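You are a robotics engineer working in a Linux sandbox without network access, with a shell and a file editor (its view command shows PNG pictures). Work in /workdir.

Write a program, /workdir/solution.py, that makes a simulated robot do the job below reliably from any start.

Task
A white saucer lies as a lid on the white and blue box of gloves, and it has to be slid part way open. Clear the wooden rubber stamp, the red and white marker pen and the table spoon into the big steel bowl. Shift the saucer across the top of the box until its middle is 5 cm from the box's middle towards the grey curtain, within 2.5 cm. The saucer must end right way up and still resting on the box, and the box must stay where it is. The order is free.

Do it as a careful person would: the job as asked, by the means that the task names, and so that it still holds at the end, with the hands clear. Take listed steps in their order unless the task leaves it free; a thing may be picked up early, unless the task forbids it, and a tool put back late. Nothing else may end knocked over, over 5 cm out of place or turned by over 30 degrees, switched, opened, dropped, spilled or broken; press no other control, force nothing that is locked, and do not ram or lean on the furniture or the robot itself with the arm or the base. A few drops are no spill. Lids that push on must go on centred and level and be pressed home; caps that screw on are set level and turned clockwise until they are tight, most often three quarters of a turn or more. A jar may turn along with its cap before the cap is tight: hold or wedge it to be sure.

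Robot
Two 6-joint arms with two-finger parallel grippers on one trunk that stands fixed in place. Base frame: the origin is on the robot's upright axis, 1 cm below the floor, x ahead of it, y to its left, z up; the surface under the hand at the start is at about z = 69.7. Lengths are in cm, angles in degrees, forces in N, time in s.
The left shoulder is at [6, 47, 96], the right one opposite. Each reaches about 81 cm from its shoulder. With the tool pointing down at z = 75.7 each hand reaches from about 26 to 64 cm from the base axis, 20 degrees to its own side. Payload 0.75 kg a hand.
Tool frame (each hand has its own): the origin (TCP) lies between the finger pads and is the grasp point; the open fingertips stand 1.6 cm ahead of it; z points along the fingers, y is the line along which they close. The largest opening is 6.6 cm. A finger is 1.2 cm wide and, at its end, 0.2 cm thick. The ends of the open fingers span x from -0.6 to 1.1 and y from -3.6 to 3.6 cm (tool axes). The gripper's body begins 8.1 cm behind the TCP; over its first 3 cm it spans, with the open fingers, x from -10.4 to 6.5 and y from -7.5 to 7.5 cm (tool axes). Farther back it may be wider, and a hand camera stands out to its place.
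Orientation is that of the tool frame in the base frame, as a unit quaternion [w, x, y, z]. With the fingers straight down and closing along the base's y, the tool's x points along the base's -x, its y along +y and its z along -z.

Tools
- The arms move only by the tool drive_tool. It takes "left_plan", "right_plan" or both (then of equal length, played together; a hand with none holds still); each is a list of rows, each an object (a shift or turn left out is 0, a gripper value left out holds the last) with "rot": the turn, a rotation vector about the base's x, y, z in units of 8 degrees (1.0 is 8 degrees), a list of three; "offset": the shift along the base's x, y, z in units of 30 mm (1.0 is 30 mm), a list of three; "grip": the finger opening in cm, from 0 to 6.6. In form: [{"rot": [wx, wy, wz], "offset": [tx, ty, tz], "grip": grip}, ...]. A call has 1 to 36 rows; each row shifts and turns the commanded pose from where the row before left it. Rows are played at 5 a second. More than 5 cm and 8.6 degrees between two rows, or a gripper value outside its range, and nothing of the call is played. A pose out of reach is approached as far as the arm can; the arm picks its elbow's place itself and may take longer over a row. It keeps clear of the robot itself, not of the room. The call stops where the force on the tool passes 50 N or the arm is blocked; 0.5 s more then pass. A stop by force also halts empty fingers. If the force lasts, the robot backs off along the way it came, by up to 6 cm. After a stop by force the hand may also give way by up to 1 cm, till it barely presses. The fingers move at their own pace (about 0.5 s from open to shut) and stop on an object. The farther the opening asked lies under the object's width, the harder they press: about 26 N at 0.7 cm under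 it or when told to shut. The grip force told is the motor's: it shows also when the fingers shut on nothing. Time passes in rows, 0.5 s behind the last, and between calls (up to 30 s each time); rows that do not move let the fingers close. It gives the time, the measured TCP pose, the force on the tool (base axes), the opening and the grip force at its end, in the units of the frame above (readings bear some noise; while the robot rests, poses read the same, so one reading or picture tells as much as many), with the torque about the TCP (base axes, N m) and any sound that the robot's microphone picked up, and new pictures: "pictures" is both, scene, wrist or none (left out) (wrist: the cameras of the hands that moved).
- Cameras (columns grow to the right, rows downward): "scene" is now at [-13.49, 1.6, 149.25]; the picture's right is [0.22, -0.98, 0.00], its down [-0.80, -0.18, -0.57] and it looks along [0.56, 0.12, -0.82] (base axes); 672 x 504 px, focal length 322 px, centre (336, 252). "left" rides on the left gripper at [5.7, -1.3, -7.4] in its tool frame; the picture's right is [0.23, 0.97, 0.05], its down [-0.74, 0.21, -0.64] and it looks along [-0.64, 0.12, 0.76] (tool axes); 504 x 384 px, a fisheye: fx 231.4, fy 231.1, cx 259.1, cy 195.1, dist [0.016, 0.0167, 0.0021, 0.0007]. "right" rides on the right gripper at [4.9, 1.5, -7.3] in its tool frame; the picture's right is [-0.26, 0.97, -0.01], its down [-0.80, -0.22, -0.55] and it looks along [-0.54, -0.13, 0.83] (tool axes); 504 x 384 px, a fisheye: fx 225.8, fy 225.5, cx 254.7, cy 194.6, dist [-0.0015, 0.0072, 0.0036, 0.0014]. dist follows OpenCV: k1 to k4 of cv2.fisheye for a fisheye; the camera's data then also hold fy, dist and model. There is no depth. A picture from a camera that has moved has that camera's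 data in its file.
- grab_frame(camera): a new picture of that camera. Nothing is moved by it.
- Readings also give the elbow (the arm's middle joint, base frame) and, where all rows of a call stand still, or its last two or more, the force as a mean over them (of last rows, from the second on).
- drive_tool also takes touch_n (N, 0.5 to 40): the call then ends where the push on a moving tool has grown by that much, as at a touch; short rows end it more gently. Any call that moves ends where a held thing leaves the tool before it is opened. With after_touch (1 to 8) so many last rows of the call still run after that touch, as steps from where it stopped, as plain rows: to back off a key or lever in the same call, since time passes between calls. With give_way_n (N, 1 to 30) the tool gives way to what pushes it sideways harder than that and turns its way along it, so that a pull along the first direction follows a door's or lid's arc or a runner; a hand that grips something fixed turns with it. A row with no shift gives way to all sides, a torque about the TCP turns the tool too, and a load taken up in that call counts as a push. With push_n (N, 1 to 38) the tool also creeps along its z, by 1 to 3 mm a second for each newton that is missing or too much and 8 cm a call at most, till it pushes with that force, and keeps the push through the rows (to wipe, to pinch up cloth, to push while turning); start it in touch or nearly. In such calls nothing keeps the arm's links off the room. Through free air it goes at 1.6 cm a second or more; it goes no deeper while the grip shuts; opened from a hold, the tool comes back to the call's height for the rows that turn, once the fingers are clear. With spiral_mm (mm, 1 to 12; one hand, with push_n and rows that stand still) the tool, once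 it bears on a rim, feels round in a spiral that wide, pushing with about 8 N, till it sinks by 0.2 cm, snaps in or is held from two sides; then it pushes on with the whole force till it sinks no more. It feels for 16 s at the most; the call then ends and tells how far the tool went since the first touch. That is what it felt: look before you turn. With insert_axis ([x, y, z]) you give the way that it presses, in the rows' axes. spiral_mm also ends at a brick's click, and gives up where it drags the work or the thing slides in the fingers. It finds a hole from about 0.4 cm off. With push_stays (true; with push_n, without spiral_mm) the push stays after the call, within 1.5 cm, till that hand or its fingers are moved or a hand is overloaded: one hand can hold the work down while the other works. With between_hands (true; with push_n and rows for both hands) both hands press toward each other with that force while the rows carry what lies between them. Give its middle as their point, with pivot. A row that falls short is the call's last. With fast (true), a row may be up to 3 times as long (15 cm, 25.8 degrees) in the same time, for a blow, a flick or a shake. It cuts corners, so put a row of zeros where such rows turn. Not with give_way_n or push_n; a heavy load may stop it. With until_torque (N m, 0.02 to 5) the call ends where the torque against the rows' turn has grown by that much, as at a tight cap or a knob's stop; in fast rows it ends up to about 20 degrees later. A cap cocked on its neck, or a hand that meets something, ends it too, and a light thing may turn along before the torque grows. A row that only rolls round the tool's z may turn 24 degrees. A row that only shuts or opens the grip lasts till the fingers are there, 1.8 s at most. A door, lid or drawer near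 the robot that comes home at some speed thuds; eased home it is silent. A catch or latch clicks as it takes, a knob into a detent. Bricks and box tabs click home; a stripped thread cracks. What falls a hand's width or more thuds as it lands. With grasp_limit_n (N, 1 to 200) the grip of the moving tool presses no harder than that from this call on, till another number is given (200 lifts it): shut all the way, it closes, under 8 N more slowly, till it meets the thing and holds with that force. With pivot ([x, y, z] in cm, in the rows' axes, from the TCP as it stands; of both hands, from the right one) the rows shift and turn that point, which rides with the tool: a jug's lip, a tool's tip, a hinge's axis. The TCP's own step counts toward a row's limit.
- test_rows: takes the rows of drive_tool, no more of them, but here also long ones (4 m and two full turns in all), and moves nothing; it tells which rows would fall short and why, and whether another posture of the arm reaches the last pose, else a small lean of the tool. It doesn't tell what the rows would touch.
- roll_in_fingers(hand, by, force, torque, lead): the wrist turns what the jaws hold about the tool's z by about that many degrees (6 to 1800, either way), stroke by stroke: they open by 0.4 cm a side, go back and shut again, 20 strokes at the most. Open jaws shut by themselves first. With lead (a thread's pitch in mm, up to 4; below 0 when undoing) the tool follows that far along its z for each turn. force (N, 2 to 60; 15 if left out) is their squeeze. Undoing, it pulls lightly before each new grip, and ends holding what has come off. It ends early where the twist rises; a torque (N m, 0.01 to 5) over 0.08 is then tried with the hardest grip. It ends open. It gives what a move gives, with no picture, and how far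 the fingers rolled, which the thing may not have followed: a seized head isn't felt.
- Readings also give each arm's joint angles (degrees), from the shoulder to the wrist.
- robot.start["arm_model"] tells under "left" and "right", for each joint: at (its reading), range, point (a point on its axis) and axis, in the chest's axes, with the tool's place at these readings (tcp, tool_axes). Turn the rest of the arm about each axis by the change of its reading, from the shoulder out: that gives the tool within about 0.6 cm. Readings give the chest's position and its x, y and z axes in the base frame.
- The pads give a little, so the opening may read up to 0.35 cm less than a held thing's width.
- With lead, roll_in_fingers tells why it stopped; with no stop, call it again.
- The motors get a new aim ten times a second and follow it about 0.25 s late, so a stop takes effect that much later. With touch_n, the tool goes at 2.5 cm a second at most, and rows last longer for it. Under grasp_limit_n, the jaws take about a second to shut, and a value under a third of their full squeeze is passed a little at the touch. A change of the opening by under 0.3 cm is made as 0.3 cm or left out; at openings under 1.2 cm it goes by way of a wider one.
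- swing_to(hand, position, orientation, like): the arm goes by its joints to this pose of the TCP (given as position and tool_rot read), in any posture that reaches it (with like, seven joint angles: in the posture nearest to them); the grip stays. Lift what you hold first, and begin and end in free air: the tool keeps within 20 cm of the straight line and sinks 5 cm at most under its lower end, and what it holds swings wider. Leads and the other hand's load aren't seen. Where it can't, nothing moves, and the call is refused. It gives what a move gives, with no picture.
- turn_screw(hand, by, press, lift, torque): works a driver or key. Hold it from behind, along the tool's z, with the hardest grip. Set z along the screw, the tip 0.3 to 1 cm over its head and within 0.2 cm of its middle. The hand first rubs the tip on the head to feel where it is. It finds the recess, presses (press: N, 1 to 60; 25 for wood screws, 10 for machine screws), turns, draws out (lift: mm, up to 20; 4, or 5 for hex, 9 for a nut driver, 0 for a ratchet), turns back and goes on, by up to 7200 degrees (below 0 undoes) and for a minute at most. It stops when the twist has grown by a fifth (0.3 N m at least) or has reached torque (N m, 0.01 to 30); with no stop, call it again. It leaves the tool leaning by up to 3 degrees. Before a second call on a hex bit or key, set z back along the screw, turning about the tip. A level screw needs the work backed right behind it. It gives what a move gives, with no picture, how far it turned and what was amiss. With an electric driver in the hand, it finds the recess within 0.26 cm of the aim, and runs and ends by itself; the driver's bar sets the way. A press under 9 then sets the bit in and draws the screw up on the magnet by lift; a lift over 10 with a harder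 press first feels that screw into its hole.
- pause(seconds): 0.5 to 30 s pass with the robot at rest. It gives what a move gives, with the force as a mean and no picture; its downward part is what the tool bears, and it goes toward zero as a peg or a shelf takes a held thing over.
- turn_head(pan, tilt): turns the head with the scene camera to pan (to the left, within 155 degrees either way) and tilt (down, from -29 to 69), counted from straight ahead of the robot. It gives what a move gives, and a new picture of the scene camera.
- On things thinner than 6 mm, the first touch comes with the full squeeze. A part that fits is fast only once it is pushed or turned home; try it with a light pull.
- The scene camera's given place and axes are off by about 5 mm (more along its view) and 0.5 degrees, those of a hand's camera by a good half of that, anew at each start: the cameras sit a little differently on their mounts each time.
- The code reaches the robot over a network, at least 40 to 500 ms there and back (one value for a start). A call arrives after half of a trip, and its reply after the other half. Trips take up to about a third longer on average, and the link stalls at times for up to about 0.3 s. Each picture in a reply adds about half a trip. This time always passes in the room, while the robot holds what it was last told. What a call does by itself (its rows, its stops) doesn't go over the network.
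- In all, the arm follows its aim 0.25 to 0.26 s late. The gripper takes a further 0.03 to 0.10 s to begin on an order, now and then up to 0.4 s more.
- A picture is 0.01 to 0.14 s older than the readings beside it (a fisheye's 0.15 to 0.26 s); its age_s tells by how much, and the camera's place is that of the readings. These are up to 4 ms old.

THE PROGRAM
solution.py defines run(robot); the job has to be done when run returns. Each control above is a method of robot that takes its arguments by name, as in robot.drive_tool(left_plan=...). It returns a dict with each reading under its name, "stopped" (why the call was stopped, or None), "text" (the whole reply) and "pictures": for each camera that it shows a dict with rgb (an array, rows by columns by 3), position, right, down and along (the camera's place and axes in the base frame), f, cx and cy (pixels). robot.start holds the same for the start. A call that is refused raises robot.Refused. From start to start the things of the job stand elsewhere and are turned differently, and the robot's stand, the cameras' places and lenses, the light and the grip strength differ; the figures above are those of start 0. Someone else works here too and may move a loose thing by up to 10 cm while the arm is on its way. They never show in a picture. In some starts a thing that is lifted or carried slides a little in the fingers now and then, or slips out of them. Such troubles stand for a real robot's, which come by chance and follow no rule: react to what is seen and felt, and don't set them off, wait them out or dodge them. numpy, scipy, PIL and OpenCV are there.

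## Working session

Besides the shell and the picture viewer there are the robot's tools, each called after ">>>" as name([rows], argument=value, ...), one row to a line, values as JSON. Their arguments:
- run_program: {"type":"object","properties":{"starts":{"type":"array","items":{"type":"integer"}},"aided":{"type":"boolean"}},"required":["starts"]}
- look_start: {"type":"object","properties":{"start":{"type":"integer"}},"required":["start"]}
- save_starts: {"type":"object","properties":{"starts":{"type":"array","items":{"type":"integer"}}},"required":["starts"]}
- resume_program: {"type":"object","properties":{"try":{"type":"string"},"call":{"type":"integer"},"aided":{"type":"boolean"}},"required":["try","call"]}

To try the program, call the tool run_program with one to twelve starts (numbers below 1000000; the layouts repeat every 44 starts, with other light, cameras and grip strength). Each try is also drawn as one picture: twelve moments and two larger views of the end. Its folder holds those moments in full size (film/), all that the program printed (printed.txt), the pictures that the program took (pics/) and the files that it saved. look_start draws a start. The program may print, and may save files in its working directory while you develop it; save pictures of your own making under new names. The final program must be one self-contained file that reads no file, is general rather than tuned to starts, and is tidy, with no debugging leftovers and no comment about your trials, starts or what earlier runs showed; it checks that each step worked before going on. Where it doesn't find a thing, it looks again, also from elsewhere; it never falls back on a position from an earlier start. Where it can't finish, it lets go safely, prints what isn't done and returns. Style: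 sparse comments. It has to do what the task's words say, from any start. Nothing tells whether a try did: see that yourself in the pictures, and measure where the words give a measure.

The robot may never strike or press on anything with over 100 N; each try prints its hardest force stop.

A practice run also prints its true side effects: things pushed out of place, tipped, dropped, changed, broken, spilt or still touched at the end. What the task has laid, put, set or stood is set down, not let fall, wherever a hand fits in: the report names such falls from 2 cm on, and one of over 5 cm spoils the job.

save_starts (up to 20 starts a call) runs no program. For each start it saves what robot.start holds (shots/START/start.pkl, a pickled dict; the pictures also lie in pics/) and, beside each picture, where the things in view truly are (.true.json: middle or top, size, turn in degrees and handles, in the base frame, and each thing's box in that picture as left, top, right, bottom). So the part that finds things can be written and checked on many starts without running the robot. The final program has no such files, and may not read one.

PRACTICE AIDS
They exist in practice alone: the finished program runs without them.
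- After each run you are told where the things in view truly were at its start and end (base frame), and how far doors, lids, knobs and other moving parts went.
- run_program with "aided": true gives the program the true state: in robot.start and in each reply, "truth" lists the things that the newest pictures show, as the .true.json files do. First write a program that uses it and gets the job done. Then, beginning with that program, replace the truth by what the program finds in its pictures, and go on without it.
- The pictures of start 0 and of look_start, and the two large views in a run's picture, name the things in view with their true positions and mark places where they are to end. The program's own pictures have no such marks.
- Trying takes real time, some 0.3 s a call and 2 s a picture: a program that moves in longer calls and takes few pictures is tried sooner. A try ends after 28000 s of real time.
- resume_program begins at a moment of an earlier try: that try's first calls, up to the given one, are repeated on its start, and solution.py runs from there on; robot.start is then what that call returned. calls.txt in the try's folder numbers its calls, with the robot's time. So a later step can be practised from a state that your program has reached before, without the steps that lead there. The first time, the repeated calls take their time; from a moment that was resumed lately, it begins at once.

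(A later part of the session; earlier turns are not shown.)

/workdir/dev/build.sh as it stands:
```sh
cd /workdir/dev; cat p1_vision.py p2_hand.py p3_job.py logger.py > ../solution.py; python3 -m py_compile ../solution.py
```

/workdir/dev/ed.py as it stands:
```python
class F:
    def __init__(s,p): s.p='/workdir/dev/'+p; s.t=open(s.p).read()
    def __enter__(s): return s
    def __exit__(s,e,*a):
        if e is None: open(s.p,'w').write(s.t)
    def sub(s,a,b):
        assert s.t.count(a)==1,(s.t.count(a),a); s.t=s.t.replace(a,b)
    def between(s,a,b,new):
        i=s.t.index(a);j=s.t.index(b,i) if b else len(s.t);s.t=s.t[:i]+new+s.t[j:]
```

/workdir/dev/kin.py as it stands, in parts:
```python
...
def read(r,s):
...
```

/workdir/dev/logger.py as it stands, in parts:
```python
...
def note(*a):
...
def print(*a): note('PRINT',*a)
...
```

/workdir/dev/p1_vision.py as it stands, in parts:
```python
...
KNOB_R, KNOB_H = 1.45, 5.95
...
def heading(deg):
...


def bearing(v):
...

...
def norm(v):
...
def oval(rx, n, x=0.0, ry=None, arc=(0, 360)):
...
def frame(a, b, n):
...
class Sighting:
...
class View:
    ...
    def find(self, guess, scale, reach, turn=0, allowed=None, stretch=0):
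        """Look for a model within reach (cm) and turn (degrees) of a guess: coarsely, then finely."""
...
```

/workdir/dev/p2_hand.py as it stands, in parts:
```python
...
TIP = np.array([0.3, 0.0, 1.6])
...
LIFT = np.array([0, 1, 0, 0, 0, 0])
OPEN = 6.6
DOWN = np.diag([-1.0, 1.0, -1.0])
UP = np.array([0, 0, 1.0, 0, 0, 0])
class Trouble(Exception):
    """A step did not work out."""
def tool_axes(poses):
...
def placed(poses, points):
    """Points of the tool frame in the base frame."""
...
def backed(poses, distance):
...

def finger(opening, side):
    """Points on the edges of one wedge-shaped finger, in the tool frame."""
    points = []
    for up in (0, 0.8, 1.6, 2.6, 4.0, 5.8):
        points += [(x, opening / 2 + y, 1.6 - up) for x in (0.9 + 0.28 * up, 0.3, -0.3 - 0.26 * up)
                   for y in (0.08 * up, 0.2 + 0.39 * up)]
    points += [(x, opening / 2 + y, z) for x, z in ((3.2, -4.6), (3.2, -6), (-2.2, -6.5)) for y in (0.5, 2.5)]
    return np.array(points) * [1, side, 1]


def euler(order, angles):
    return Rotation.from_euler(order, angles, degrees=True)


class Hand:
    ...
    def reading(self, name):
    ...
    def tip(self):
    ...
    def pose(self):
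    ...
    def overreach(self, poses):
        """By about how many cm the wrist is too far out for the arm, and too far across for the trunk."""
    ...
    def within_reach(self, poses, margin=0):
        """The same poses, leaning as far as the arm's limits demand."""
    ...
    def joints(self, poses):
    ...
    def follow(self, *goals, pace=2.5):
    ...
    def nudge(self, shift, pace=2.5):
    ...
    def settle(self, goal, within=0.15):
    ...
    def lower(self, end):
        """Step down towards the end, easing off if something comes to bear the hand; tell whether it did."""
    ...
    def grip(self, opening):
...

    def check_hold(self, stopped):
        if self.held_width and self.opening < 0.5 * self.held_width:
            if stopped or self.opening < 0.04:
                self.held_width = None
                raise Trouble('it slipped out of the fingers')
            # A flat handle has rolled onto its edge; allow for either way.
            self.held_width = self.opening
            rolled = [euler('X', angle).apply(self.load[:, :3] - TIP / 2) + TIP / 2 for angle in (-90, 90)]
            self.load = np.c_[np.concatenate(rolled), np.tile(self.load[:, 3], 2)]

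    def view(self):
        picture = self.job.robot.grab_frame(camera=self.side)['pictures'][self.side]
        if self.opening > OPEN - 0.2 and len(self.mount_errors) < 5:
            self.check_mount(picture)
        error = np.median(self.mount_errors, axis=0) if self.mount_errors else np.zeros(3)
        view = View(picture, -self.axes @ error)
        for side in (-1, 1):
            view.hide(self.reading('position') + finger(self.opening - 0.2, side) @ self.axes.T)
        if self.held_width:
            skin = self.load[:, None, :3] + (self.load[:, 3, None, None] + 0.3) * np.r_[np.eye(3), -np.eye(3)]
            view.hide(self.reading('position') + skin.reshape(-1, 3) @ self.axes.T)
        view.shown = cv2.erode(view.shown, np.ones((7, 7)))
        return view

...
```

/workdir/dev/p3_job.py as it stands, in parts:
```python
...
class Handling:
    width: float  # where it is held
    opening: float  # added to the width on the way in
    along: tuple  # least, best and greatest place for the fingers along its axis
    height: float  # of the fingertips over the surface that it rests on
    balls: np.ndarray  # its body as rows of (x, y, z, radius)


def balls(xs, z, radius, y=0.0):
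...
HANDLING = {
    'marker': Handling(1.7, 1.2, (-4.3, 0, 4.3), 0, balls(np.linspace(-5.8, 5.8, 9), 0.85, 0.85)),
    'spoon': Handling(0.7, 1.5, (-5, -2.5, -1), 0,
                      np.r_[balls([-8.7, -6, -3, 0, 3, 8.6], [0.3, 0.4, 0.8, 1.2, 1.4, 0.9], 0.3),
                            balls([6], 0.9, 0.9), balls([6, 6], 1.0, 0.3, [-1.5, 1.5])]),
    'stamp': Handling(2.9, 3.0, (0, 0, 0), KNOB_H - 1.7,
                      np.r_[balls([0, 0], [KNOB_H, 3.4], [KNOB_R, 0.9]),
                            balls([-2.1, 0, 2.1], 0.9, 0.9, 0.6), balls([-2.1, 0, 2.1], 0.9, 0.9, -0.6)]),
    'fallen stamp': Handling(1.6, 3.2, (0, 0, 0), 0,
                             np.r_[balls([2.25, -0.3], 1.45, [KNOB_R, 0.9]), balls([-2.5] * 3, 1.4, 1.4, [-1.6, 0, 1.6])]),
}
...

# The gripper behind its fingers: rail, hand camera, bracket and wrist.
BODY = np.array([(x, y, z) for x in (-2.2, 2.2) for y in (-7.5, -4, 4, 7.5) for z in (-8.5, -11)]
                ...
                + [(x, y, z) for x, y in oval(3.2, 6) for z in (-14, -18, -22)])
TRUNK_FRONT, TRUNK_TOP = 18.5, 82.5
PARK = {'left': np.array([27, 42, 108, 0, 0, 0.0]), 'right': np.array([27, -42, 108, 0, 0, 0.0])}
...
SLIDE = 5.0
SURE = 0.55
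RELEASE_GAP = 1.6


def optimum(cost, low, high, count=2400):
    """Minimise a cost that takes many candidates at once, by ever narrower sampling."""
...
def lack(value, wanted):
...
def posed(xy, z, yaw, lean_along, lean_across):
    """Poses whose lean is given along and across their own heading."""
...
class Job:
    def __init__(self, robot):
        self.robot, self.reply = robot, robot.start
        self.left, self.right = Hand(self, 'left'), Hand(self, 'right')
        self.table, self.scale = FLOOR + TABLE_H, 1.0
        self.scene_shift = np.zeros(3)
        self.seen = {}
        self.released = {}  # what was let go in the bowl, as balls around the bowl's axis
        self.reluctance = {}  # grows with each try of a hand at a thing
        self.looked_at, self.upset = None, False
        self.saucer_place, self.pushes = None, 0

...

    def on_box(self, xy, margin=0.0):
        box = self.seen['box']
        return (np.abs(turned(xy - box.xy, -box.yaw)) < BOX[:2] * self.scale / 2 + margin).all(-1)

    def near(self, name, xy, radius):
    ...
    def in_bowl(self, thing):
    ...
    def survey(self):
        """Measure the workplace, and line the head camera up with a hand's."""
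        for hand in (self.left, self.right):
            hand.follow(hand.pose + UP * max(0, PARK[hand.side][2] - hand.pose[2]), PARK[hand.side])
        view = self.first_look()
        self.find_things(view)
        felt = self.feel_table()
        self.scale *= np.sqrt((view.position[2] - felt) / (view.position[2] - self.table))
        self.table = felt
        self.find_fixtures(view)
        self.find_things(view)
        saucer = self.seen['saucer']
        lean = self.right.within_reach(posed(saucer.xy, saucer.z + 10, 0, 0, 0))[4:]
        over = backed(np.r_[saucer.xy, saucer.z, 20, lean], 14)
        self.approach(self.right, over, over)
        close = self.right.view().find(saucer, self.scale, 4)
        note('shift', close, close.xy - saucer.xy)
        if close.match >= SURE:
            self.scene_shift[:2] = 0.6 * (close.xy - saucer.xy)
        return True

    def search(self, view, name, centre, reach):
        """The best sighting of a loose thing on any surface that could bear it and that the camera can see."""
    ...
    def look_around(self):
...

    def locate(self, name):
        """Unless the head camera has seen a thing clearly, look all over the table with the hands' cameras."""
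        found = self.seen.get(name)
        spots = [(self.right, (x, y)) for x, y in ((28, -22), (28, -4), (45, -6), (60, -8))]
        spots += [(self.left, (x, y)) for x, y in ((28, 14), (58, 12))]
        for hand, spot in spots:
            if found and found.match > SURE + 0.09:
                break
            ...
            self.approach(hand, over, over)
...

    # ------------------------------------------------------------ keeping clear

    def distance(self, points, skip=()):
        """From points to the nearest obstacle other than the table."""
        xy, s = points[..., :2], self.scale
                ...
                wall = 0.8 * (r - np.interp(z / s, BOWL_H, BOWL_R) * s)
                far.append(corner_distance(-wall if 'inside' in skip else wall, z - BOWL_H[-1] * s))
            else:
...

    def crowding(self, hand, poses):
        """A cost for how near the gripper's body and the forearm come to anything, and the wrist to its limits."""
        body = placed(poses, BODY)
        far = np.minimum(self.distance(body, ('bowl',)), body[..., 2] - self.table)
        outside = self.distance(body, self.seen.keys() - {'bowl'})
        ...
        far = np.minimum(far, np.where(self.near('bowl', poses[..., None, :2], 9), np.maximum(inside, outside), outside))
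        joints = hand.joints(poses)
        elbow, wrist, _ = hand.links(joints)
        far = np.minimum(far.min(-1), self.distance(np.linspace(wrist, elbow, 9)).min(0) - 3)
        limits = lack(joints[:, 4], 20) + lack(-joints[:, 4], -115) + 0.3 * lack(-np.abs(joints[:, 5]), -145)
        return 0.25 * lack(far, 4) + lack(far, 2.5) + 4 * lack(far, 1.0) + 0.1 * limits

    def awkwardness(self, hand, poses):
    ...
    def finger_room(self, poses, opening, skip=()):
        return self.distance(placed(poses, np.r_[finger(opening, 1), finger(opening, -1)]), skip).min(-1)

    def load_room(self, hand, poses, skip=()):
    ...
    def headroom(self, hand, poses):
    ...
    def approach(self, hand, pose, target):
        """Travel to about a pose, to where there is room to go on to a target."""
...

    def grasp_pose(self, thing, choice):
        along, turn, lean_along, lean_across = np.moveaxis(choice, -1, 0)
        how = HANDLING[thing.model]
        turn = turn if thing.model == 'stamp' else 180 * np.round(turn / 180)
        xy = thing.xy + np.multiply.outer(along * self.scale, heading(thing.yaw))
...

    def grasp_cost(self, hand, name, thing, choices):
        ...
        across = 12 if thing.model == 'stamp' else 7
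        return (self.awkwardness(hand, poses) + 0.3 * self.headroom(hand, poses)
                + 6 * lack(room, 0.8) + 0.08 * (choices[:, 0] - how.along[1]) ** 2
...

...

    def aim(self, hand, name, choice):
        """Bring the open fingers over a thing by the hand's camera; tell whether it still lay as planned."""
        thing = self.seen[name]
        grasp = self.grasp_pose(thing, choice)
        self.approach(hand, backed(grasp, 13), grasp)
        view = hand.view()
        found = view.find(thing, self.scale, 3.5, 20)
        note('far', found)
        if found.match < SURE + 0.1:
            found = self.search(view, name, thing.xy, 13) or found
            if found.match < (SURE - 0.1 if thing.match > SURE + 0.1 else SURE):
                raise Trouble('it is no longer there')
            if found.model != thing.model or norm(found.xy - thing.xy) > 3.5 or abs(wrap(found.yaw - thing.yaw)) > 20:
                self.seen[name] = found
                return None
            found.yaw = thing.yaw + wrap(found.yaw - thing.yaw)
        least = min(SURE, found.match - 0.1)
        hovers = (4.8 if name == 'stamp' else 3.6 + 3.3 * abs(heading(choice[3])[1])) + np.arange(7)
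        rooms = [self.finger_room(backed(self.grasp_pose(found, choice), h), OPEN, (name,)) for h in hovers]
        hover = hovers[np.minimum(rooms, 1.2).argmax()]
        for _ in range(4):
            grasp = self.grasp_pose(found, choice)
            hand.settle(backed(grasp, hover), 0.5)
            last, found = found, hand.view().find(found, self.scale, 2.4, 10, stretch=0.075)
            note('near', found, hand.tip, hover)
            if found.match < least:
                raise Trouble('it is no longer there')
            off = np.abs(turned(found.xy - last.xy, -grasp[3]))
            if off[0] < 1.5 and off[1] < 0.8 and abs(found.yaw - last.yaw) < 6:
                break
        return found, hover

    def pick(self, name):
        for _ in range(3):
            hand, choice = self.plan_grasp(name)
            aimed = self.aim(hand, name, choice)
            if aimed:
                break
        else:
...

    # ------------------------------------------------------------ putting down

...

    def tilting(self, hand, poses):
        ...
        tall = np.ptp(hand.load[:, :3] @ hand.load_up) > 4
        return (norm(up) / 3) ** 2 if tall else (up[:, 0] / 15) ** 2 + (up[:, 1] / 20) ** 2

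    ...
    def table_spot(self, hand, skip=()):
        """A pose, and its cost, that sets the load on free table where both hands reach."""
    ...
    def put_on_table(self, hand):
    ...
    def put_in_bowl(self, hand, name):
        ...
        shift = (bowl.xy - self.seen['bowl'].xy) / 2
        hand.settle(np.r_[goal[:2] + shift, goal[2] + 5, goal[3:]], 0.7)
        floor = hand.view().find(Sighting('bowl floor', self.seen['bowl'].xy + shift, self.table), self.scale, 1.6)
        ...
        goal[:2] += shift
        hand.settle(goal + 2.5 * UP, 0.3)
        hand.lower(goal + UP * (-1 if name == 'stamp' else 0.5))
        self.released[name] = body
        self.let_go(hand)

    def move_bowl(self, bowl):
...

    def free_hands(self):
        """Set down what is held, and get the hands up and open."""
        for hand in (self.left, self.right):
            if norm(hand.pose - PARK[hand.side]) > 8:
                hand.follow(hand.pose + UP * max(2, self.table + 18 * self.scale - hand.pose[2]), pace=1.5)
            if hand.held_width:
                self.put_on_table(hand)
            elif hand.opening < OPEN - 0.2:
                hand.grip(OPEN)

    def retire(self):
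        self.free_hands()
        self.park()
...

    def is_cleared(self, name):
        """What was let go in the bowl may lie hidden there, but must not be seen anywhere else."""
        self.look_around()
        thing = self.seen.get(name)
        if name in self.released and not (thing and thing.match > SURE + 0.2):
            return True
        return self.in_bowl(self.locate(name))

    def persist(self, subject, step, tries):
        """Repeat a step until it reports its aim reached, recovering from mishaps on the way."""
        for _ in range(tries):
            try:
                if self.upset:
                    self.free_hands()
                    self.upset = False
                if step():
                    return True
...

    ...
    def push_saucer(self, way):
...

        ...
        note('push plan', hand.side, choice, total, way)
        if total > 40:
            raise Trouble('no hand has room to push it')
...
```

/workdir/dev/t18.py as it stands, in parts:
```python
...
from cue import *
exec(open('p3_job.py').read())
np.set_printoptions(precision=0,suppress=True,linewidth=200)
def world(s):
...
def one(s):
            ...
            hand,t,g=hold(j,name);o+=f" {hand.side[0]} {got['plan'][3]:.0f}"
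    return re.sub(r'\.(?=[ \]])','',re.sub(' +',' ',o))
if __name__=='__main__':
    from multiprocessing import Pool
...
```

```bash
cd /workdir/dev; cat > e40.py <<'E'
from ed import F
with F('p3_job.py') as f:
    f.sub("'spoon': Handling(0.7, 1.5, (-5, -2.5, -1), 0,","'spoon': Handling(0.7, 1.5, (-2.8, -2, 1.5), 0,")
    f.between("# The gripper behind its fingers","TRUNK_FRONT, TRUNK_TOP",'''# The gripper behind its fingers: their roots, the rail, the hand camera, its bracket and the wrist.
BODY = np.array([(x, y, -4.6) for x in (-2, 3.2) for y in (-3, 3)]
                + [(x, y, z) for x in (-2.2, 2.2) for y in (-7.5, -5, 5, 7.5) for z in (-7.3, -10.5)]
                + [(6.5, y, z) for y in (-2, 2) for z in (-6.6, -9)]
                + [(x, y, z) for x in (-5, -8, -11) for y in (-2.5, 2.5) for z in (-9.5, -14)]
                + [(x, y, z) for x, y in oval(3.2, 6) for z in (-14, -18, -22)])
''')
    f.between("        far = np.minimum(self.distance(body, ('bowl',))","        joints = hand.joints(poses)\n",'''        far = np.where(self.near('bowl', poses[..., None, :2], 9), self.distance(body, ('inside',)), self.distance(body))
        far = np.minimum(far, body[..., 2] - self.table)
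''')
    f.sub("return 0.25 * lack(far, 4) + lack(far, 2.5) + 4 * lack(far, 1.0) + 0.1 * limits","return 0.25 * lack(far, 3.7) + lack(far, 2.3) + 8 * lack(far, 1.6) + 0.1 * limits")
    f.between("        saucer = self.seen['saucer']\n        lean = self.right.within_reach","        note('shift'",'''        saucer = self.seen['saucer']
        close = self.look_at(self.right, saucer.xy, saucer.z, 14).find(saucer, self.scale, 4)
''')
    f.sub('''    def on_box(self, xy, margin=0.0):''','''    def look_at(self, hand, xy, z, distance):
        lean = hand.within_reach(posed(xy, z + 10, 0, 0, 0))[4:]
        over = backed(np.r_[xy, z, 20 if hand is self.right else -20, lean], distance)
        self.approach(hand, over, over)
        return hand.view()

    def on_box(self, xy, margin=0.0):''')
    f.between("    def locate(self, name):","    # ------------------------------------------------------------ keeping clear",'''    def locate(self, name, enough):
        """Unless the head camera has seen a thing well enough, look all over the table with the hands' cameras."""
        for xy in np.array([(28, -4), (28, -24), (46, -24), (44, -4), (60, -14), (28, 18), (44, 26), (62, 10)]):
            known = self.seen.get(name)
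            if known and known.match > enough:
                break
            found = self.search(self.look_at(self.left if xy[1] > 0 else self.right, xy, self.table, 24), name, xy, 16)
            if found and not (known and known.match > found.match):
                self.seen[name] = found

''')
    f.between("    def grasp_pose(self, thing, choice):","    def aim(self",'''    # A choice is (along, turn, lean_along, lean_across, skew). Where room is short, a rod that lies
    # on the table is taken askew, and the closing fingers turn it.

    def grasp_opening(self, thing, choice):
        how = HANDLING[thing.model]
        cos, sin = heading(choice[..., 4])
        return np.minimum((how.width * self.scale + how.opening + 1.7 * np.abs(sin)) / cos, OPEN)

    def grasp_pose(self, thing, choice):
        along, turn, lean_along, lean_across, skew = np.moveaxis(choice, -1, 0)
        xy = thing.xy + np.multiply.outer(along * self.scale, heading(thing.yaw))
        if thing.model == 'stamp':
            return backed(posed(xy, thing.z + KNOB_H * self.scale, thing.yaw + turn, lean_along, lean_across), -1.7)
        lower_corner = (self.grasp_opening(thing, choice) / 2 * np.abs(heading(lean_across)[1])
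                        + 0.6 * np.abs(heading(lean_along)[1]))
        return posed(xy, thing.z + lower_corner, thing.yaw + 180 * np.round(turn / 180) + skew, lean_along, lean_across)

    def gripped(self, thing, choice):
        """A thing's balls as they lie once the fingers have closed."""
        x, y, z, radius = (HANDLING[thing.model].balls * self.scale).T
        along = choice[..., :1] * self.scale
        (cos, sin), axis = heading(thing.yaw + choice[..., 4:]), heading(thing.yaw)
        return np.stack(np.broadcast_arrays(thing.xy[0] + along * axis[0] + (x - along) * cos - y * sin,
                                            thing.xy[1] + along * axis[1] + (x - along) * sin + y * cos, thing.z + z, radius), -1)

    def grasp_cost(self, hand, name, thing, choices):
        along, turn, lean_along, lean_across, skew = choices.T
        poses, body = self.grasp_pose(thing, choices), self.gripped(thing, choices)
        skip = [name] + [n for n, top in (('box', self.table + 3), ('saucer', self.box_top + 0.2)) if thing.z > top]
        room = self.finger_room(poses, self.grasp_opening(thing, choices), skip)
        turning_room = (self.distance(body[..., :3], skip) - body[..., 3]).min(-1)
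        return (self.awkwardness(hand, poses) + 0.3 * sum(self.crowding(hand, hand.within_reach(backed(poses, d))) for d in (4, 9))
                + 6 * lack(room, 0.8) + 0.08 * (along - HANDLING[thing.model].along[1]) ** 2
                + (lean_along / 14) ** 2 + (lean_across / (12 if thing.model == 'stamp' else 7)) ** 2
                + np.abs(skew) / 12 * (1 + 3 * lack(turning_room, 1)) + (skew / 40) ** 2
                + 0.5 * (thing.model == 'spoon') * (np.abs(turn) > 90))

    def model_load(self, hand, thing, choice, pose):
        body, axes = self.gripped(thing, choice), tool_axes(pose)
        hand.load = np.c_[(body[:, :3] - pose[:3]) @ axes + TIP, body[:, 3]]
        hand.load_up = axes[2]

    def plan_grasp(self, name):
        """Choose a hand and a grasp; what the right hand takes must go by way of the table to the left."""
        thing = self.seen[name]
        least, _, greatest = HANDLING[thing.model].along
        free = np.array([180, 35, 30, 45 if thing.model != 'stamp' and thing.z < self.table + 1 else 0])
        plans = []
        for hand in (self.left, self.right):
            choice, cost = optimum(lambda c: self.grasp_cost(hand, name, thing, c), (least, *-free), (greatest, *free))
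            self.model_load(hand, thing, choice, self.grasp_pose(thing, choice))
            detour = 2.2 + 0.5 * self.table_spot(hand, (name,))[1] if hand is self.right else 0
            plans.append((cost + detour + self.reluctance[hand], cost, hand, choice))
        _, cost, hand, choice = min(plans, key=lambda plan: plan[0])
        self.reluctance[hand] += 5 if hand is self.right else 1
        note('plan', name, hand.side[0], choice.round(1), cost)
        if cost > 40:
            raise Trouble('no hand has room to take it')
        return hand, choice

''')
    f.between("        how = HANDLING[thing.model]\n        width = how.width","    # ------------------------------------------------------------ putting down",'''        grasp = self.grasp_pose(thing, choice)
        hand.grip(self.grasp_opening(thing, choice))
        hand.settle(backed(grasp, hover - 0.7), 0.25)
        hand.settle(backed(grasp, 1.9))
        if thing.model == 'stamp':
            hand.settle(grasp, 0.25)
        else:
            hand.lower(backed(grasp, -2))
            above = hand.tip[2] - grasp[2]
            note('down', above, hand.tip - grasp[:3], grasp)
            if above > 1.0:
                raise Trouble('the fingers met something on the way down')
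            thing = replace(thing, z=thing.z + above)
        hand.grip(0)
        note('grip', hand.opening, hand.reading('finger_force'), hand.tip - grasp[:3])
        self.model_load(hand, thing, choice, hand.pose)
        hand.held_width = HANDLING[thing.model].width * self.scale
        hand.check_hold()
        del self.seen[name]
        self.lift(hand)
        note('lifted', hand.opening)
        return hand

    def lift(self, hand):
        """Raise the load, drawing it out from under whatever hangs over it."""
        def cost(shifts):
            levels = [hand.within_reach(hand.pose + np.pad(shifts, ((0, 0), (0, 4))) + rise * UP) for rise in (5, 8, 11)]
            return 0.1 * norm(shifts) ** 2 + sum(self.crowding(hand, poses) + 3 * lack(self.load_room(hand, poses), 1.5)
                                                 for poses in levels)

        shift, _ = optimum(cost, (-8, -8), (8, 8), 400)
        note('lift', shift)
        hand.nudge(np.r_[shift, 5], pace=1.0)

''')
    f.sub("    height: float  # of the fingertips over the surface that it rests on\n","")
    f.sub("(-4.3, 0, 4.3), 0, balls(","(-4.3, 0, 4.3), balls(")
    f.sub("(-2.8, -2, 1.5), 0,\n","(-2.8, -2, 1.5),\n")
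    f.sub("(0, 0, 0), KNOB_H - 1.7,\n","(0, 0, 0),\n")
    f.sub("(0, 0, 0), 0,\n","(0, 0, 0),\n")
    f.sub("np.r_[finger(opening, 1), finger(opening, -1)]","np.concatenate([finger(opening, 1), finger(opening, -1)], -2)")
    f.sub("        hand.settle(np.r_[goal[:2] + shift, goal[2] + 5, goal[3:]], 0.7)","        creep = 6 if name == 'spoon' else 2.5  # the spoon may have swung down in the fingers\n        hand.settle(np.r_[goal[:2] + shift, goal[2] + max(5, creep + 1.5), goal[3:]], 0.7)")
    f.sub("        hand.settle(goal + 2.5 * UP, 0.3)","        hand.settle(goal + creep * UP, 0.3)")
    f.sub("        self.released[name] = body\n","        self.released[name] = body\n        self.doubted = name if hand.opening < 0.05 else None\n")
    f.sub("        self.reluctance = {}  #","        self.doubted = None  # a thing let go from fingers that may have been empty\n        self.reluctance = {}  #")
    f.between("    def free_hands(self):","    def retire(self):",'''    def free_hands(self):
        """Set down what is held, and get the hands up and open."""
        for hand in (self.left, self.right):
            if norm(hand.pose - PARK[hand.side]) > 8:
                drawn = backed(hand.pose, 5)
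                hand.follow(drawn, drawn + UP * max(0, self.table + 18 * self.scale - drawn[2]), pace=1.5)
            if hand.held_width:
                self.put_on_table(hand)
            elif hand.opening < OPEN - 0.2:
                hand.grip(OPEN)

''')
    f.between("        self.look_around()\n        thing = self.seen.get(name)\n","    def persist(",'''        self.look_around()
        if name not in self.released:
            self.locate(name, SURE + 0.09)
        elif name == self.doubted:
            self.locate(name, CERTAIN)
            self.doubted = None
        thing = self.seen.get(name)
        if thing and thing.match > CERTAIN and not self.in_bowl(thing):
            self.released.pop(name, None)
        if not thing and name not in self.released:
            raise Trouble('it is nowhere to be seen')
        return name in self.released or self.in_bowl(thing)

''')
    f.sub("SURE = 0.55\n","SURE, CERTAIN = 0.55, 0.75\n")
with F('p2_hand.py') as f:
    f.between("def finger(opening, side):","def euler(",'''def finger(opening, side):
    """Points on the edges of one wedge-shaped finger, in the tool frame."""
    points = [(x, y, 1.6 - up) for up in (0, 0.8, 1.6, 2.6, 4.0, 5.8)
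              for x in (0.9 + 0.28 * up, 0.3, -0.3 - 0.26 * up) for y in (0.08 * up, 0.2 + 0.39 * up)]
    points += [(x, y, z) for x, z in ((3.2, -4.6), (3.2, -6), (-2.2, -6.5)) for y in (0.5, 2.5)]
    return (points + np.multiply.outer(opening, [[0, 0.5, 0]])) * [1, side, 1]


''')
    f.between("    def check_hold(self, stopped):","    def view(self):",'''    def check_hold(self, stopped=None):
        if not self.held_width or self.opening > 0.45 * self.held_width:
            return
        if stopped or self.held_width > 1:
            self.held_width = None
            raise Trouble('it is not in the fingers')
        if self.held_width > EDGE_ON:
            # A flat handle rolls onto its edge, either way, and the fingertips may then meet below it.
            self.held_width = EDGE_ON
            rolled = [euler('X', angle).apply(self.load[:, :3] - TIP / 2) + TIP / 2 for angle in (-90, 90)]
            self.load = np.c_[np.concatenate(rolled), np.tile(self.load[:, 3], 2)]

''')
    f.sub("OPEN = 6.6\n","OPEN, EDGE_ON = 6.6, 0.1\n")
E
python3 e40.py && sh build.sh
sed -i 's/    body=HANDLING\[t.model\].balls\*j.scale;hand.load=.*/    j.model_load(hand,t,c,g)/' t18.py; time python3 t18.py
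```

```text
0 box [38 -9] |st l 3 |ma l 14 |sp l 1
1 box [41 2] |st l 0 |ma l 2 |sp l 2
2 box [ 50 -12] |st r 0 [28 -6 -6] dl0 c0 r6.3 l 0 |ma r 7 [ 30 -4 101] dl3 c1 r5.2 l 1 |sp r 1 [30 -4 99] dl1 c1 r5.2 l 1
3 box [ 51 -13] |st r 0 [29 -5 50] dl0 c1 r5.0 l 0 |ma r 17 [ 27 -5 139] dl9 c3 r4.8 l 3 |sp r 0 [ 29 -5 -90] dl9 c4 r3.7 l 3
4 box [52 -5] |st r 1 [ 31 -5 178] dl0 c0 r6.8 l 0 |ma r 18 [ 32 -3 106] dl4 c1 r5.8 l 0 |sp l 1
5 box [ 33 -10] |st l 1 |ma l 5 |sp l 1
6 box [ 51 -14] |st r 1 [28 -4 -3] dl0 c1 r5.5 l 0 |ma r 17 [32 -3 88] dl5 c2 r6.0 l 2 |sp r 0 [ 29 -2 -86] dl3 c1 r4.5 l 1
7 box [ 41 -11] |st r 0 [26 3 23] dl0 c2 r3.8 l 0 |ma r 2 [ 25 2 -90] dl11 c10 r2.6 l 4 |sp l 1
8 box [35 -6] |st l 1 |ma l 3 |sp l 0
9 box [ 34 -13] |st r 0 [28 4 33] dl0 c1 r4.5 l 0 |ma r 2 [ 27 4 -21] dl4 c3 r3.4 l 2 |sp l 2
10 box [44 -5] |st l 3 |ma r 3 [26 -6 93] dl9 c4 r2.9 l 2 |sp l 0
11 box [45 -7] |st r 0 [ 27 -5 -168] dl0 c1 r5.1 l 0 |ma r 2 [27 -6 91] dl5 c2 r3.6 l 1 |sp l 1
12 box [ 44 -15] |st r 0 [29 -4 78] dl0 c2 r3.1 l 0 |ma r 4 [28 -2 83] dl12 c7 r2.8 l 8 |sp r 1 [27 -7 20] dl15 c12 r3.1 r 0
13 box [ 39 -19] |st r 0 [29 -2 25] dl0 c1 r3.5 l 0 |ma r 2 [ 24 -4 -180] dl16 c9 r3.2 l 5 |sp r 0 [28 -4 82] dl9 c9 r2.7 l 5
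14 box [39 0] |st l 0 |ma l 6 |sp l 2
15 box [54 -7] |st r 1 [ 31 -5 162] dl0 c0 r6.9 l 0 |ma r 22 [ 29 -4 -93] dl3 c1 r6.1 l 1 |sp r 1 [ 30 -3 -78] dl1 c0 r5.5 l 0
16 box [51 -8] |st r 0 [30 -4 78] dl0 c0 r5.8 l 0 |ma r 12 [31 -1 92] dl6 c1 r5.2 l 1 |sp r 0 [ 29 -1 -86] dl1 c1 r5.0 l 0
17 box [ 32 -11] |st l 2 |ma r 2 [ 27 6 -33] dl7 c6 r2.8 l 2 |sp l 2
18 box [39 1] |st l 0 |ma l 4 |sp l 0
19 box [47 -6] |st r 0 [29 -3 20] dl0 c1 r5.5 l 0 |ma r 28 [31 -1 98] dl8 c3 r3.5 l 2 |sp l 2
real	7m59.242s
user	14m56.877s
sys	0m17.992s
```

```bash
cd /workdir/dev; cat > t23.py <<'E'
import sys
import t18
from t18 import *
if len(sys.argv)>1:
    exec(open('p3_job_017.py').read(),t18.__dict__)
    from t18 import *
np.set_printoptions(precision=1,suppress=True,linewidth=200)
for s in (0,3,4,15,19):
    j=world(s);got={};t18.note=lambda *a:got.__setitem__(a[0],a[1:]);del j.seen['stamp']
    j.table_spot=lambda *a:(0,2)
    j.reluctance={j.left:0,j.right:0};hand,c=j.plan_grasp('marker');g=j.grasp_pose(j.seen['marker'],c);P=placed(g,t18.BODY)
    d={n:j.distance(P,j.seen.keys()-{n}) for n in j.seen}
    print(s,got['plan'][1:3],round(got['plan'][3],1),'crowd %.1f'%j.crowding(hand,g[None])[0],'reach',np.round(hand.overreach(g),1),*[f'{n} {v.min():.1f} {t18.BODY[v.argmin()]}' for n,v in d.items() if v.min()<3.7])
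E
python3 t23.py old & python3 t23.py > /tmp/new.txt; wait; cat /tmp/new.txt
```

```text
0 ('r', array([ 4.3, 68.4, -5.7,  0.1])) 3.0 crowd 0.0 reach [ -0.9 -24.7]
3 ('r', array([  4.2,  28.2, -21.3,  17.6])) 15.2 crowd 0.1 reach [ -0.3 -36.8] saucer 3.4 [ 6.5  2.  -6.6]
4 ('r', array([ -3.9,  41.9, -10.1,  19.7])) 16.4 crowd 1.8 reach [ -0.5 -33.3] tub 1.8 [ 6.5 -2.  -9. ]
15 ('r', array([-4.1,  2. , -6.9, 23.8])) 19.2 crowd 1.3 reach [ -0.5 -35.3] tub 2.0 [ 6.5  2.  -9. ]
19 ('r', array([  2.3,   6.2, -19.2,  20.2])) 21.8 crowd 0.7 reach [ -0.4 -28.9] tub 2.4 [  2.8  -1.6 -18. ]
0 ('r', array([ 4.3, 44.7, -5.8,  0. ,  0. ])) 3.0 crowd 0.0 reach [ -0.9 -24.7]
3 ('r', array([  4.3,  30.3, -18. ,  19.1,   0. ])) 16.7 crowd 0.2 reach [ -0.2 -35.4] saucer 2.7 [ 3.2  3.  -4.6]
4 ('r', array([-4.2,  5. , -4.9, 23.8,  0. ])) 17.6 crowd 0.5 reach [ -0.4 -31.2] tub 2.3 [ 6.5 -2.  -9. ] saucer 3.6 [-2.   3.  -4.6]
15 ('r', array([ -3.9, -22.7,  -3.6,  26.2,   0. ])) 22.0 crowd 0.3 reach [ -0.1 -33.7] tub 2.6 [ 6.5 -2.  -9. ] saucer 3.3 [-2.   3.  -4.6]
19 ('r', array([  1.9, -42. , -11.9,  23.6,   0. ])) 27.6 crowd 0.2 reach [  0.1 -26.3] tub 2.9 [ 6.5 -2.  -9. ] saucer 2.8 [ 3.2  3.  -4.6]
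```

```bash
cd /workdir/dev; cat > e41.py <<'E'
from ed import F
with F('p3_job.py') as f:
    f.sub("0.3 * sum(self.crowding(hand, hand.within_reach(backed(poses, d))) for d in (4, 9))","0.3 * self.headroom(hand, poses)")
    f.sub('''    def distance(self, points, skip=()):
        """From points to the nearest obstacle other than the table."""''','''    def distance(self, points, skip=(), inside=False):
        """From points, outside or inside the bowl, to the nearest obstacle other than the table."""''')
    f.sub("-wall if 'inside' in skip else wall","np.where(inside, -wall, wall)")
    f.sub("np.where(self.near('bowl', poses[..., None, :2], 9), self.distance(body, ('inside',)), self.distance(body))","self.distance(body, inside=self.near('bowl', poses[..., None, :2], 9))")
E
python3 e41.py; sh build.sh; cat > t24.py <<'E'
# planned grasps of rods lying near the bowl
import sys,time
import t18
from t18 import *
np.set_printoptions(precision=0,suppress=True,linewidth=200)
def one(i):
    r=np.random.default_rng(i);s=i%20;j=world(s);got={};t18.note=lambda *a:got.__setitem__(a[0],a[1:])
    name=('marker','spoon')[i//20%2]
    for n in('stamp','marker',name): j.seen.pop(n,None)
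    for _ in range(500):
        d=r.uniform(11,19);a=bearing((j.seen['box'].xy+[28,-4])/2-j.seen['bowl'].xy)+r.uniform(-35,35);off=r.normal(0,25)
        t=Sighting(name,j.seen['bowl'].xy+d*j.scale*heading(a),j.table,a+90+180*r.integers(2)+off);b=HANDLING[name].balls*j.scale
        if (j.distance(t.points(b))-b[:,3]).min()>0.5 and t.xy[0]>24: break
    j.seen[name]=t;j.table_spot=lambda *a:(0,4);j.reluctance={j.left:0,j.right:0};t0=time.time()
    try: j.plan_grasp(name)
    except Trouble: pass
    _,h,c,cost=got['plan'];g=j.grasp_pose(t,c);P=placed(g,t18.BODY)
    return f"{s} {name} d{d:.0f} off{off:.0f} {h} {c} c{cost:.0f} bowl {j.distance(P,j.seen.keys()-{'bowl'}).min():.1f} other {j.distance(P,('bowl',)).min():.1f} fing {j.finger_room(g,j.grasp_opening(t,c),(name,)):.1f} {time.time()-t0:.0f}s"
if __name__=='__main__':
    from multiprocessing import Pool
    print('\n'.join(sorted((re.sub(r'\.(?=[ \]])','',re.sub(' +',' ',o)) for o in Pool(2).map(one,range(40))),key=lambda l:l.split()[2])))
E
time python3 t24.py
```

```text
5 marker d11 off-14 r [ -3 132 -33 28 -45] c44 bowl 0.7 other 0.9 fing -0.1 3s
8 spoon d11 off-0 l [ -3 88 -35 -12 33] c50 bowl 0.3 other 1.4 fing 0.8 2s
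9 spoon d11 off-4 l [ 2 -28 35 23 37] c44 bowl 0.5 other 0.5 fing 0.2 2s
11 spoon d11 off-11 l [ -3 -2 -34 -23 -5] c163 bowl -1.2 other -1.2 fing -2.1 2s
1 marker d12 off15 l [ -4 24 -24 -14 25] c29 bowl 0.7 other 0.7 fing 0.5 3s
3 marker d12 off10 r [ 4 -148 -33 -13 25] c16 bowl 1.5 other 3.4 fing 1.8 3s
13 marker d12 off46 r [ -2 -10 -13 -2 12] c41 bowl 0.2 other 0.2 fing 0.1 3s
14 marker d12 off20 l [ -0 72 -27 -2 37] c30 bowl 0.6 other 0.6 fing 0.6 3s
5 spoon d12 off-13 l [ -1 -33 -35 8 -35] c25 bowl 1.2 other 1.2 fing 1.3 2s
7 spoon d12 off-4 r [ -3 44 -19 -18 -3] c144 bowl -1.2 other -1.1 fing -2.0 2s
10 spoon d12 off26 l [ -3 59 -34 -1 14] c19 bowl 1.0 other 1.0 fing 0.3 2s
12 spoon d12 off-1 r [ -2 75 -27 -24 37] c29 bowl 0.8 other 0.9 fing 0.6 2s
17 spoon d12 off37 l [ 2 132 -35 -11 15] c16 bowl 1.7 other 3.1 fing 1.9 2s
2 marker d13 off-10 l [ -4 59 -35 -8 43] c18 bowl 1.6 other 5.2 fing 1.7 3s
4 marker d13 off-5 r [ -4 -159 35 30 3] c38 bowl 0.9 other 0.9 fing 0.1 3s
7 marker d13 off2 l [ -4 -63 -23 26 45] c124 bowl -0.1 other -0.1 fing -1.8 3s
11 marker d13 off6 l [ 3 -128 -35 -1 26] c20 bowl 1.0 other 1.0 fing 1.8 3s
12 marker d13 off19 r [ -4 12 -19 -2 22] c15 bowl 1.0 other 1.0 fing 1.5 3s
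19 marker d13 off15 l [ -4 -61 -35 10 7] c40 bowl 0.9 other 1.2 fing -0.7 3s
0 spoon d13 off35 l [ -3 -30 -26 -0 4] c11 bowl 1.1 other 1.1 fing 0.6 2s
1 spoon d13 off25 l [ 0 -117 -23 -14 32] c30 bowl 0.7 other 0.7 fing 0.3 2s
19 spoon d13 off51 l [ -3 -69 -35 9 -13] c16 bowl 1.4 other 1.7 fing 0.5 2s
8 marker d14 off-34 r [-4 87 -2 28 27] c53 bowl 1.2 other 0.6 fing 0.6 3s
18 marker d14 off17 l [ -4 180 35 -10 -6] c46 bowl 0.3 other 0.3 fing -0.6 3s
15 spoon d14 off29 l [ -3 37 -31 -3 2] c7 bowl 1.6 other 4.3 fing 3.0 2s
6 marker d15 off-64 r [ -1 70 -18 5 -8] c4 bowl 1.7 other 1.7 fing 0.8 3s
10 marker d15 off21 l [ -4 -170 10 6 13] c6 bowl 1.5 other 1.5 fing 2.7 3s
6 spoon d15 off29 l [ -3 70 -23 -2 11] c5 bowl 1.9 other 4.7 fing 3.0 2s
13 spoon d15 off15 r [ -3 -90 -26 2 30] c10 bowl 1.4 other 1.3 fing 0.7 2s
18 spoon d15 off19 l [ -3 -41 -22 -2 25] c7 bowl 1.9 other 1.9 fing 2.6 2s
0 marker d16 off16 l [ -2 20 -16 -5 29] c7 bowl 1.6 other 1.7 fing 0.9 3s
15 marker d16 off13 l [ -4 18 -22 -4 10] c7 bowl 1.8 other 2.3 fing 3.4 3s
16 marker d16 off14 l [ -4 -45 -20 -2 20] c6 bowl 2.0 other 4.0 fing 3.1 3s
16 spoon d16 off-10 l [ -2 -54 -13 9 -45] c10 bowl 1.6 other 4.0 fing 2.2 2s
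3 spoon d17 off-1 r [ 2 -58 35 -4 20] c32 bowl 0.9 other 0.9 fing -0.7 2s
9 marker d18 off-41 l [ -2 -113 2 -2 -5] c2 bowl 2.1 other 2.0 fing 2.8 3s
17 marker d18 off-13 l [ -3 -174 6 -5 -24] c5 bowl 1.8 other 1.8 fing 2.5 3s
2 spoon d18 off-18 l [ 0 29 11 -6 -27] c5 bowl 2.0 other 3.3 fing 3.1 2s
4 spoon d19 off-17 l [ 2 6 14 -6 -6] c4 bowl 2.1 other 2.7 fing 4.4 2s
14 spoon d19 off-49 l [ -2 -135 -12 -14 -24] c32 bowl 0.3 other 0.3 fing 0.2 2s
real	0m52.342s
user	1m41.766s
sys	0m1.411s
```

```bash
cd /workdir/dev; python3 - <<'E'
from ed import F
with F('p3_job.py') as f:
    f.sub("        if cost > 40:","        if cost > HOPELESS:")
    f.sub("        if total > 40:","        if total > HOPELESS:")
    f.sub("RELEASE_GAP = 1.6\n","HOPELESS = 55  # the cost from which a move is not tried\nRELEASE_GAP = 1.6\n")
    f.sub("(up[:, 1] / 20) ** 2","(up[:, 1] / 14) ** 2")
E
sh build.sh
```

```text
(no output)
```

>>> resume_program(try="017_start100", call=197, aided=true)

```text
start 100: the program ran to its end; ended at 738 s after 179 calls; force stops 0; side effects: none; picture: runs/019_start100/film.png
truly, at the start (base frame, cm): rubber stamp middle [43.7, -16.0, 78.1], turned -4.0 degrees; mixing bowl top [33.9, 14.3, 68.1], turned -96.0 degrees; marker pen middle [51.6, -15.9, 74.8], turned 86.0 degrees; spoon middle [35.9, -14.7, 74.7], turned 86.0 degrees; saucer middle [43.8, -15.3, 74.8], turned -4.0 degrees; box of nitrile gloves middle [43.8, -15.3, 70.8], turned -4.0 degrees; mixed cracker bag middle [45.9, -30.8, 85.3], turned -114.0 degrees; steel mixing bowl middle [33.9, 14.3, 73.6], turned -96.0 degrees; mixed cracker bag middle [49.8, -31.2, 85.8], turned -175.0 degrees; mixed cracker bag middle [49.1, -36.6, 85.3], turned -96.0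 degrees; mixed cracker bag middle [43.7, -36.9, 83.2], turned -81.0 degrees; mixed cracker bag middle [52.6, -27.3, 83.2], turned -171.0 degrees; mixed cracker bag middle [49.0, -39.6, 86.2], turned 150.0 degrees; mixed cracker bag middle [45.1, -31.4, 80.0], turned -127.0 degrees; mixed cracker bag middle [46.6, -33.8, 80.8], turned -83.0 degrees; mixed cracker bag middle [56.1, -34.5, 88.1], turned 2.0 degrees
truly, at the end (base frame, cm): rubber stamp middle [35.9, 14.5, 71.8], turned -95.0 degrees; mixing bowl top [33.9, 14.8, 68.1], turned -95.0 degrees; marker pen middle [33.7, 15.6, 69.9], turned 85.0 degrees; spoon middle [35.4, 16.4, 72.3], turned -135.0 degrees; saucer middle [48.4, -15.5, 74.8], turned -3.0 degrees; box of nitrile gloves middle [43.8, -15.2, 70.8], turned -4.0 degrees; mixed cracker bag middle [49.0, -39.6, 86.2], turned 150.0 degrees; mixed cracker bag middle [43.7, -36.9, 83.2], turned -81.0 degrees; mixed cracker bag middle [49.1, -36.6, 85.3], turned -96.0 degrees; mixed cracker bag middle [45.9, -30.8, 85.3], turned -114.0 degrees; mixed cracker bag middle [47.5, -42.9, 82.0], turned -44.0 degrees; mixed cracker bag middle [49.8, -31.2, 85.8], turned -175.0 degrees; mixed cracker bag middle [46.6, -33.8, 80.8], turned -83.0 degrees; mixed cracker bag middle [53.5, -44.4, 84.5], turned 57.0 degrees; mixed cracker bag middle [53.7, -38.8, 85.1], turned 0.0 degrees; mixed cracker bag middle [56.1, -34.5, 88.1], turned 2.0 degrees
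truly, parts that move: sealer timer dial turns from -120 (shut) to 120 (open) degrees: -85.7 at the start, -85.7 to -85.7 on the way, -85.7 at the end; sealer arm turns from -22 (shut) to 0 (open) degrees: -22 at the start, -22 to -22 on the way, -22 at the end
```

>>> resume_program(try="017_start105", call=355, aided=true)

```text
start 105: the program ran to its end; ended at 879 s after 87 calls; force stops 0; side effects: none; picture: runs/020_start105/film.png
truly, at the start (base frame, cm): rubber stamp middle [32.2, -11.9, 80.1], turned 0.0 degrees; mixing bowl top [50.0, 10.0, 69.7], turned -102.0 degrees; marker pen middle [40.5, -11.1, 76.6], turned 90.0 degrees; spoon middle [23.4, -9.8, 76.4], turned -86.0 degrees; saucer middle [32.2, -11.0, 76.6], turned 0.0 degrees; box of nitrile gloves middle [32.2, -11.0, 72.5], turned 0.0 degrees; mixed cracker bag middle [51.3, -36.4, 88.6], turned 153.0 degrees; mixed cracker bag middle [51.3, -33.2, 87.7], turned -93.0 degrees; mixed cracker bag middle [58.3, -30.5, 90.7], turned 6.0 degrees; mixed cracker bag middle [45.6, -34.0, 85.4], turned -77.0 degrees; mixed cracker bag middle [47.4, -27.4, 87.6], turned -110.0 degrees; mixed cracker bag middle [56.1, -35.3, 87.5], turned 2.0 degrees; mixed cracker bag middle [51.7, -27.6, 88.2], turned -171.0 degrees; mixed cracker bag middle [52.1, -32.7, 85.8], turned 152.0 degrees; mixed cracker bag middle [56.3, -41.1, 86.9], turned 60.0 degrees; mixed cracker bag middle [50.0, -39.9, 84.2], turned -41.0 degrees
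truly, at the end (base frame, cm): rubber stamp middle [54.5, 11.5, 73.5], turned 45.0 degrees; mixing bowl top [52.1, 11.2, 69.7], turned -104.0 degrees; marker pen middle [51.0, 11.1, 71.6], turned -135.0 degrees; spoon middle [50.7, 12.5, 74.0], turned -44.0 degrees; saucer middle [36.9, -11.0, 76.6], turned 2.0 degrees; box of nitrile gloves middle [32.3, -11.1, 72.5], turned 0.0 degrees; mixed cracker bag middle [45.6, -34.0, 85.4], turned -77.0 degrees; mixed cracker bag middle [51.3, -36.4, 88.6], turned 153.0 degrees; mixed cracker bag middle [51.3, -33.2, 87.7], turned -93.0 degrees; mixed cracker bag middle [47.4, -27.4, 87.6], turned -110.0 degrees; mixed cracker bag middle [50.0, -39.9, 84.2], turned -41.0 degrees; mixed cracker bag middle [52.1, -32.7, 85.8], turned 152.0 degrees; mixed cracker bag middle [48.4, -30.5, 82.9], turned -79.0 degrees; mixed cracker bag middle [51.7, -27.6, 88.2], turned -171.0 degrees; mixed cracker bag middle [56.3, -41.1, 86.9], turned 60.0 degrees; mixed cracker bag middle [46.7, -28.1, 82.1], turned -123.0 degrees
truly, parts that move: sealer timer dial turns from -120 (shut) to 120 (open) degrees: -85.7 at the start, -85.7 to -85.7 on the way, -85.7 at the end; sealer arm turns from -22 (shut) to 0 (open) degrees: -22 at the start, -22 to -22 on the way, -22 at the end
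```

```bash
cd /workdir/dev; python3 ev.py '019_*' | sed 's/PRINT //g; s/plan //g'; python3 ev.py '020_*' | sed 's/PRINT //g; s/plan //g'; grep -E ' (plan|down|grip|lift|lifted|relay|bowl plan) ' ../runs/019_start100/notes.txt ../runs/020_start105/notes.txt | cut -d: -f2 | sed 's/  */ /g' | cut -c1-130
```

```text
== 019_start100 TRUE 0.98 67.8 | 21 spoon r  | 55 *spoon [0.5,-0.1,-1.0] t4 | 60 spoon l  | 77 *spoon [0.2,-0.4,0.0] t14 | 105 spoon l  | 146 *spoon [2.6,-2.1,-2.6] t27 | 151 way [5. -0.28] | 179 way [0.27 0.05] | 179 way [0.27 0.05] | 179 Done.
== 020_start105 TRUE 1.02 69.3 | 33 spoon l  | 72 *spoon [-0.4,1.4,-1.2] t20 | 77 way [0.01 -0.35] | 87 way [0.01 -0.35] | 87 Done.
21 plan spoon r [ -2.8 -23.1 -27.2 -3.9 45. ] 24.20
40 down 0.24 [0.26 0.46 0.24] [ 35.92 0.66 68.41 53. -13.29 -24.08]
41 grip 0.14 32.70 [0.35 0.52 0.27]
41 lift [ 8. -2.81]
42 lifted 0.14
42 relay [ 28.47 -6.05 70.22 77.41 -1.2 -27.16] 19.91 1.89
60 plan spoon l [ -2.8 -151.1 -14.2 -3.5 10.3] 5.61
76 down 0.39 [0.03 0.08 0.39] [ 27.72 -7.01 68.19 -104.69 0.21 14.62]
77 grip 0.00 25.90 [ 0.22 -0.31 1.06]
77 lift [ 1.43 -1.4 ]
78 lifted 0.00
78 bowl plan [ 0.37 -4.85 -58.82 -15.04 -4.02] [ 34.29 10.56 73.78 -58.82 -11.23 10.79]
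105 plan spoon l [ -2.8 119. -14.4 -5.4 7.9] 5.18
121 down -0.01 [-0.09 -0.03 -0.01] [ 27.97 -7.4 68.23 255.89 -1.76 15.25]
122 grip 0.14 33.00 [-0.03 0.02 0.01]
122 lift [ 1.65 -0.96]
123 lifted 0.14
123 bowl plan [ 1.75 4.75 33.75 -14.55 -4.87] [ 35.67 20.16 74.11 33.75 -9.4 -12.13]
151 push plan right [-107.36 8.02 0.01] 0.00 [ 5. -0.28]
33 plan spoon l [-2.8 59.8 -0.6 -0.9 -0.1] 0.61
48 down -0.05 [ 0.05 -0.17 -0.05] [ 28.4 7.26 69.37 -28.13 -0.97 -0.52]
49 grip 0.70 32.90 [ 0.06 -0.18 -0.05]
49 lift [0.23 0.02]
50 lifted 0.11
50 bowl plan [ -2.47 1.08 -48.07 -3.12 3.64] [ 50.33 13. 73.24 -48.07 0.63 4.75]
```

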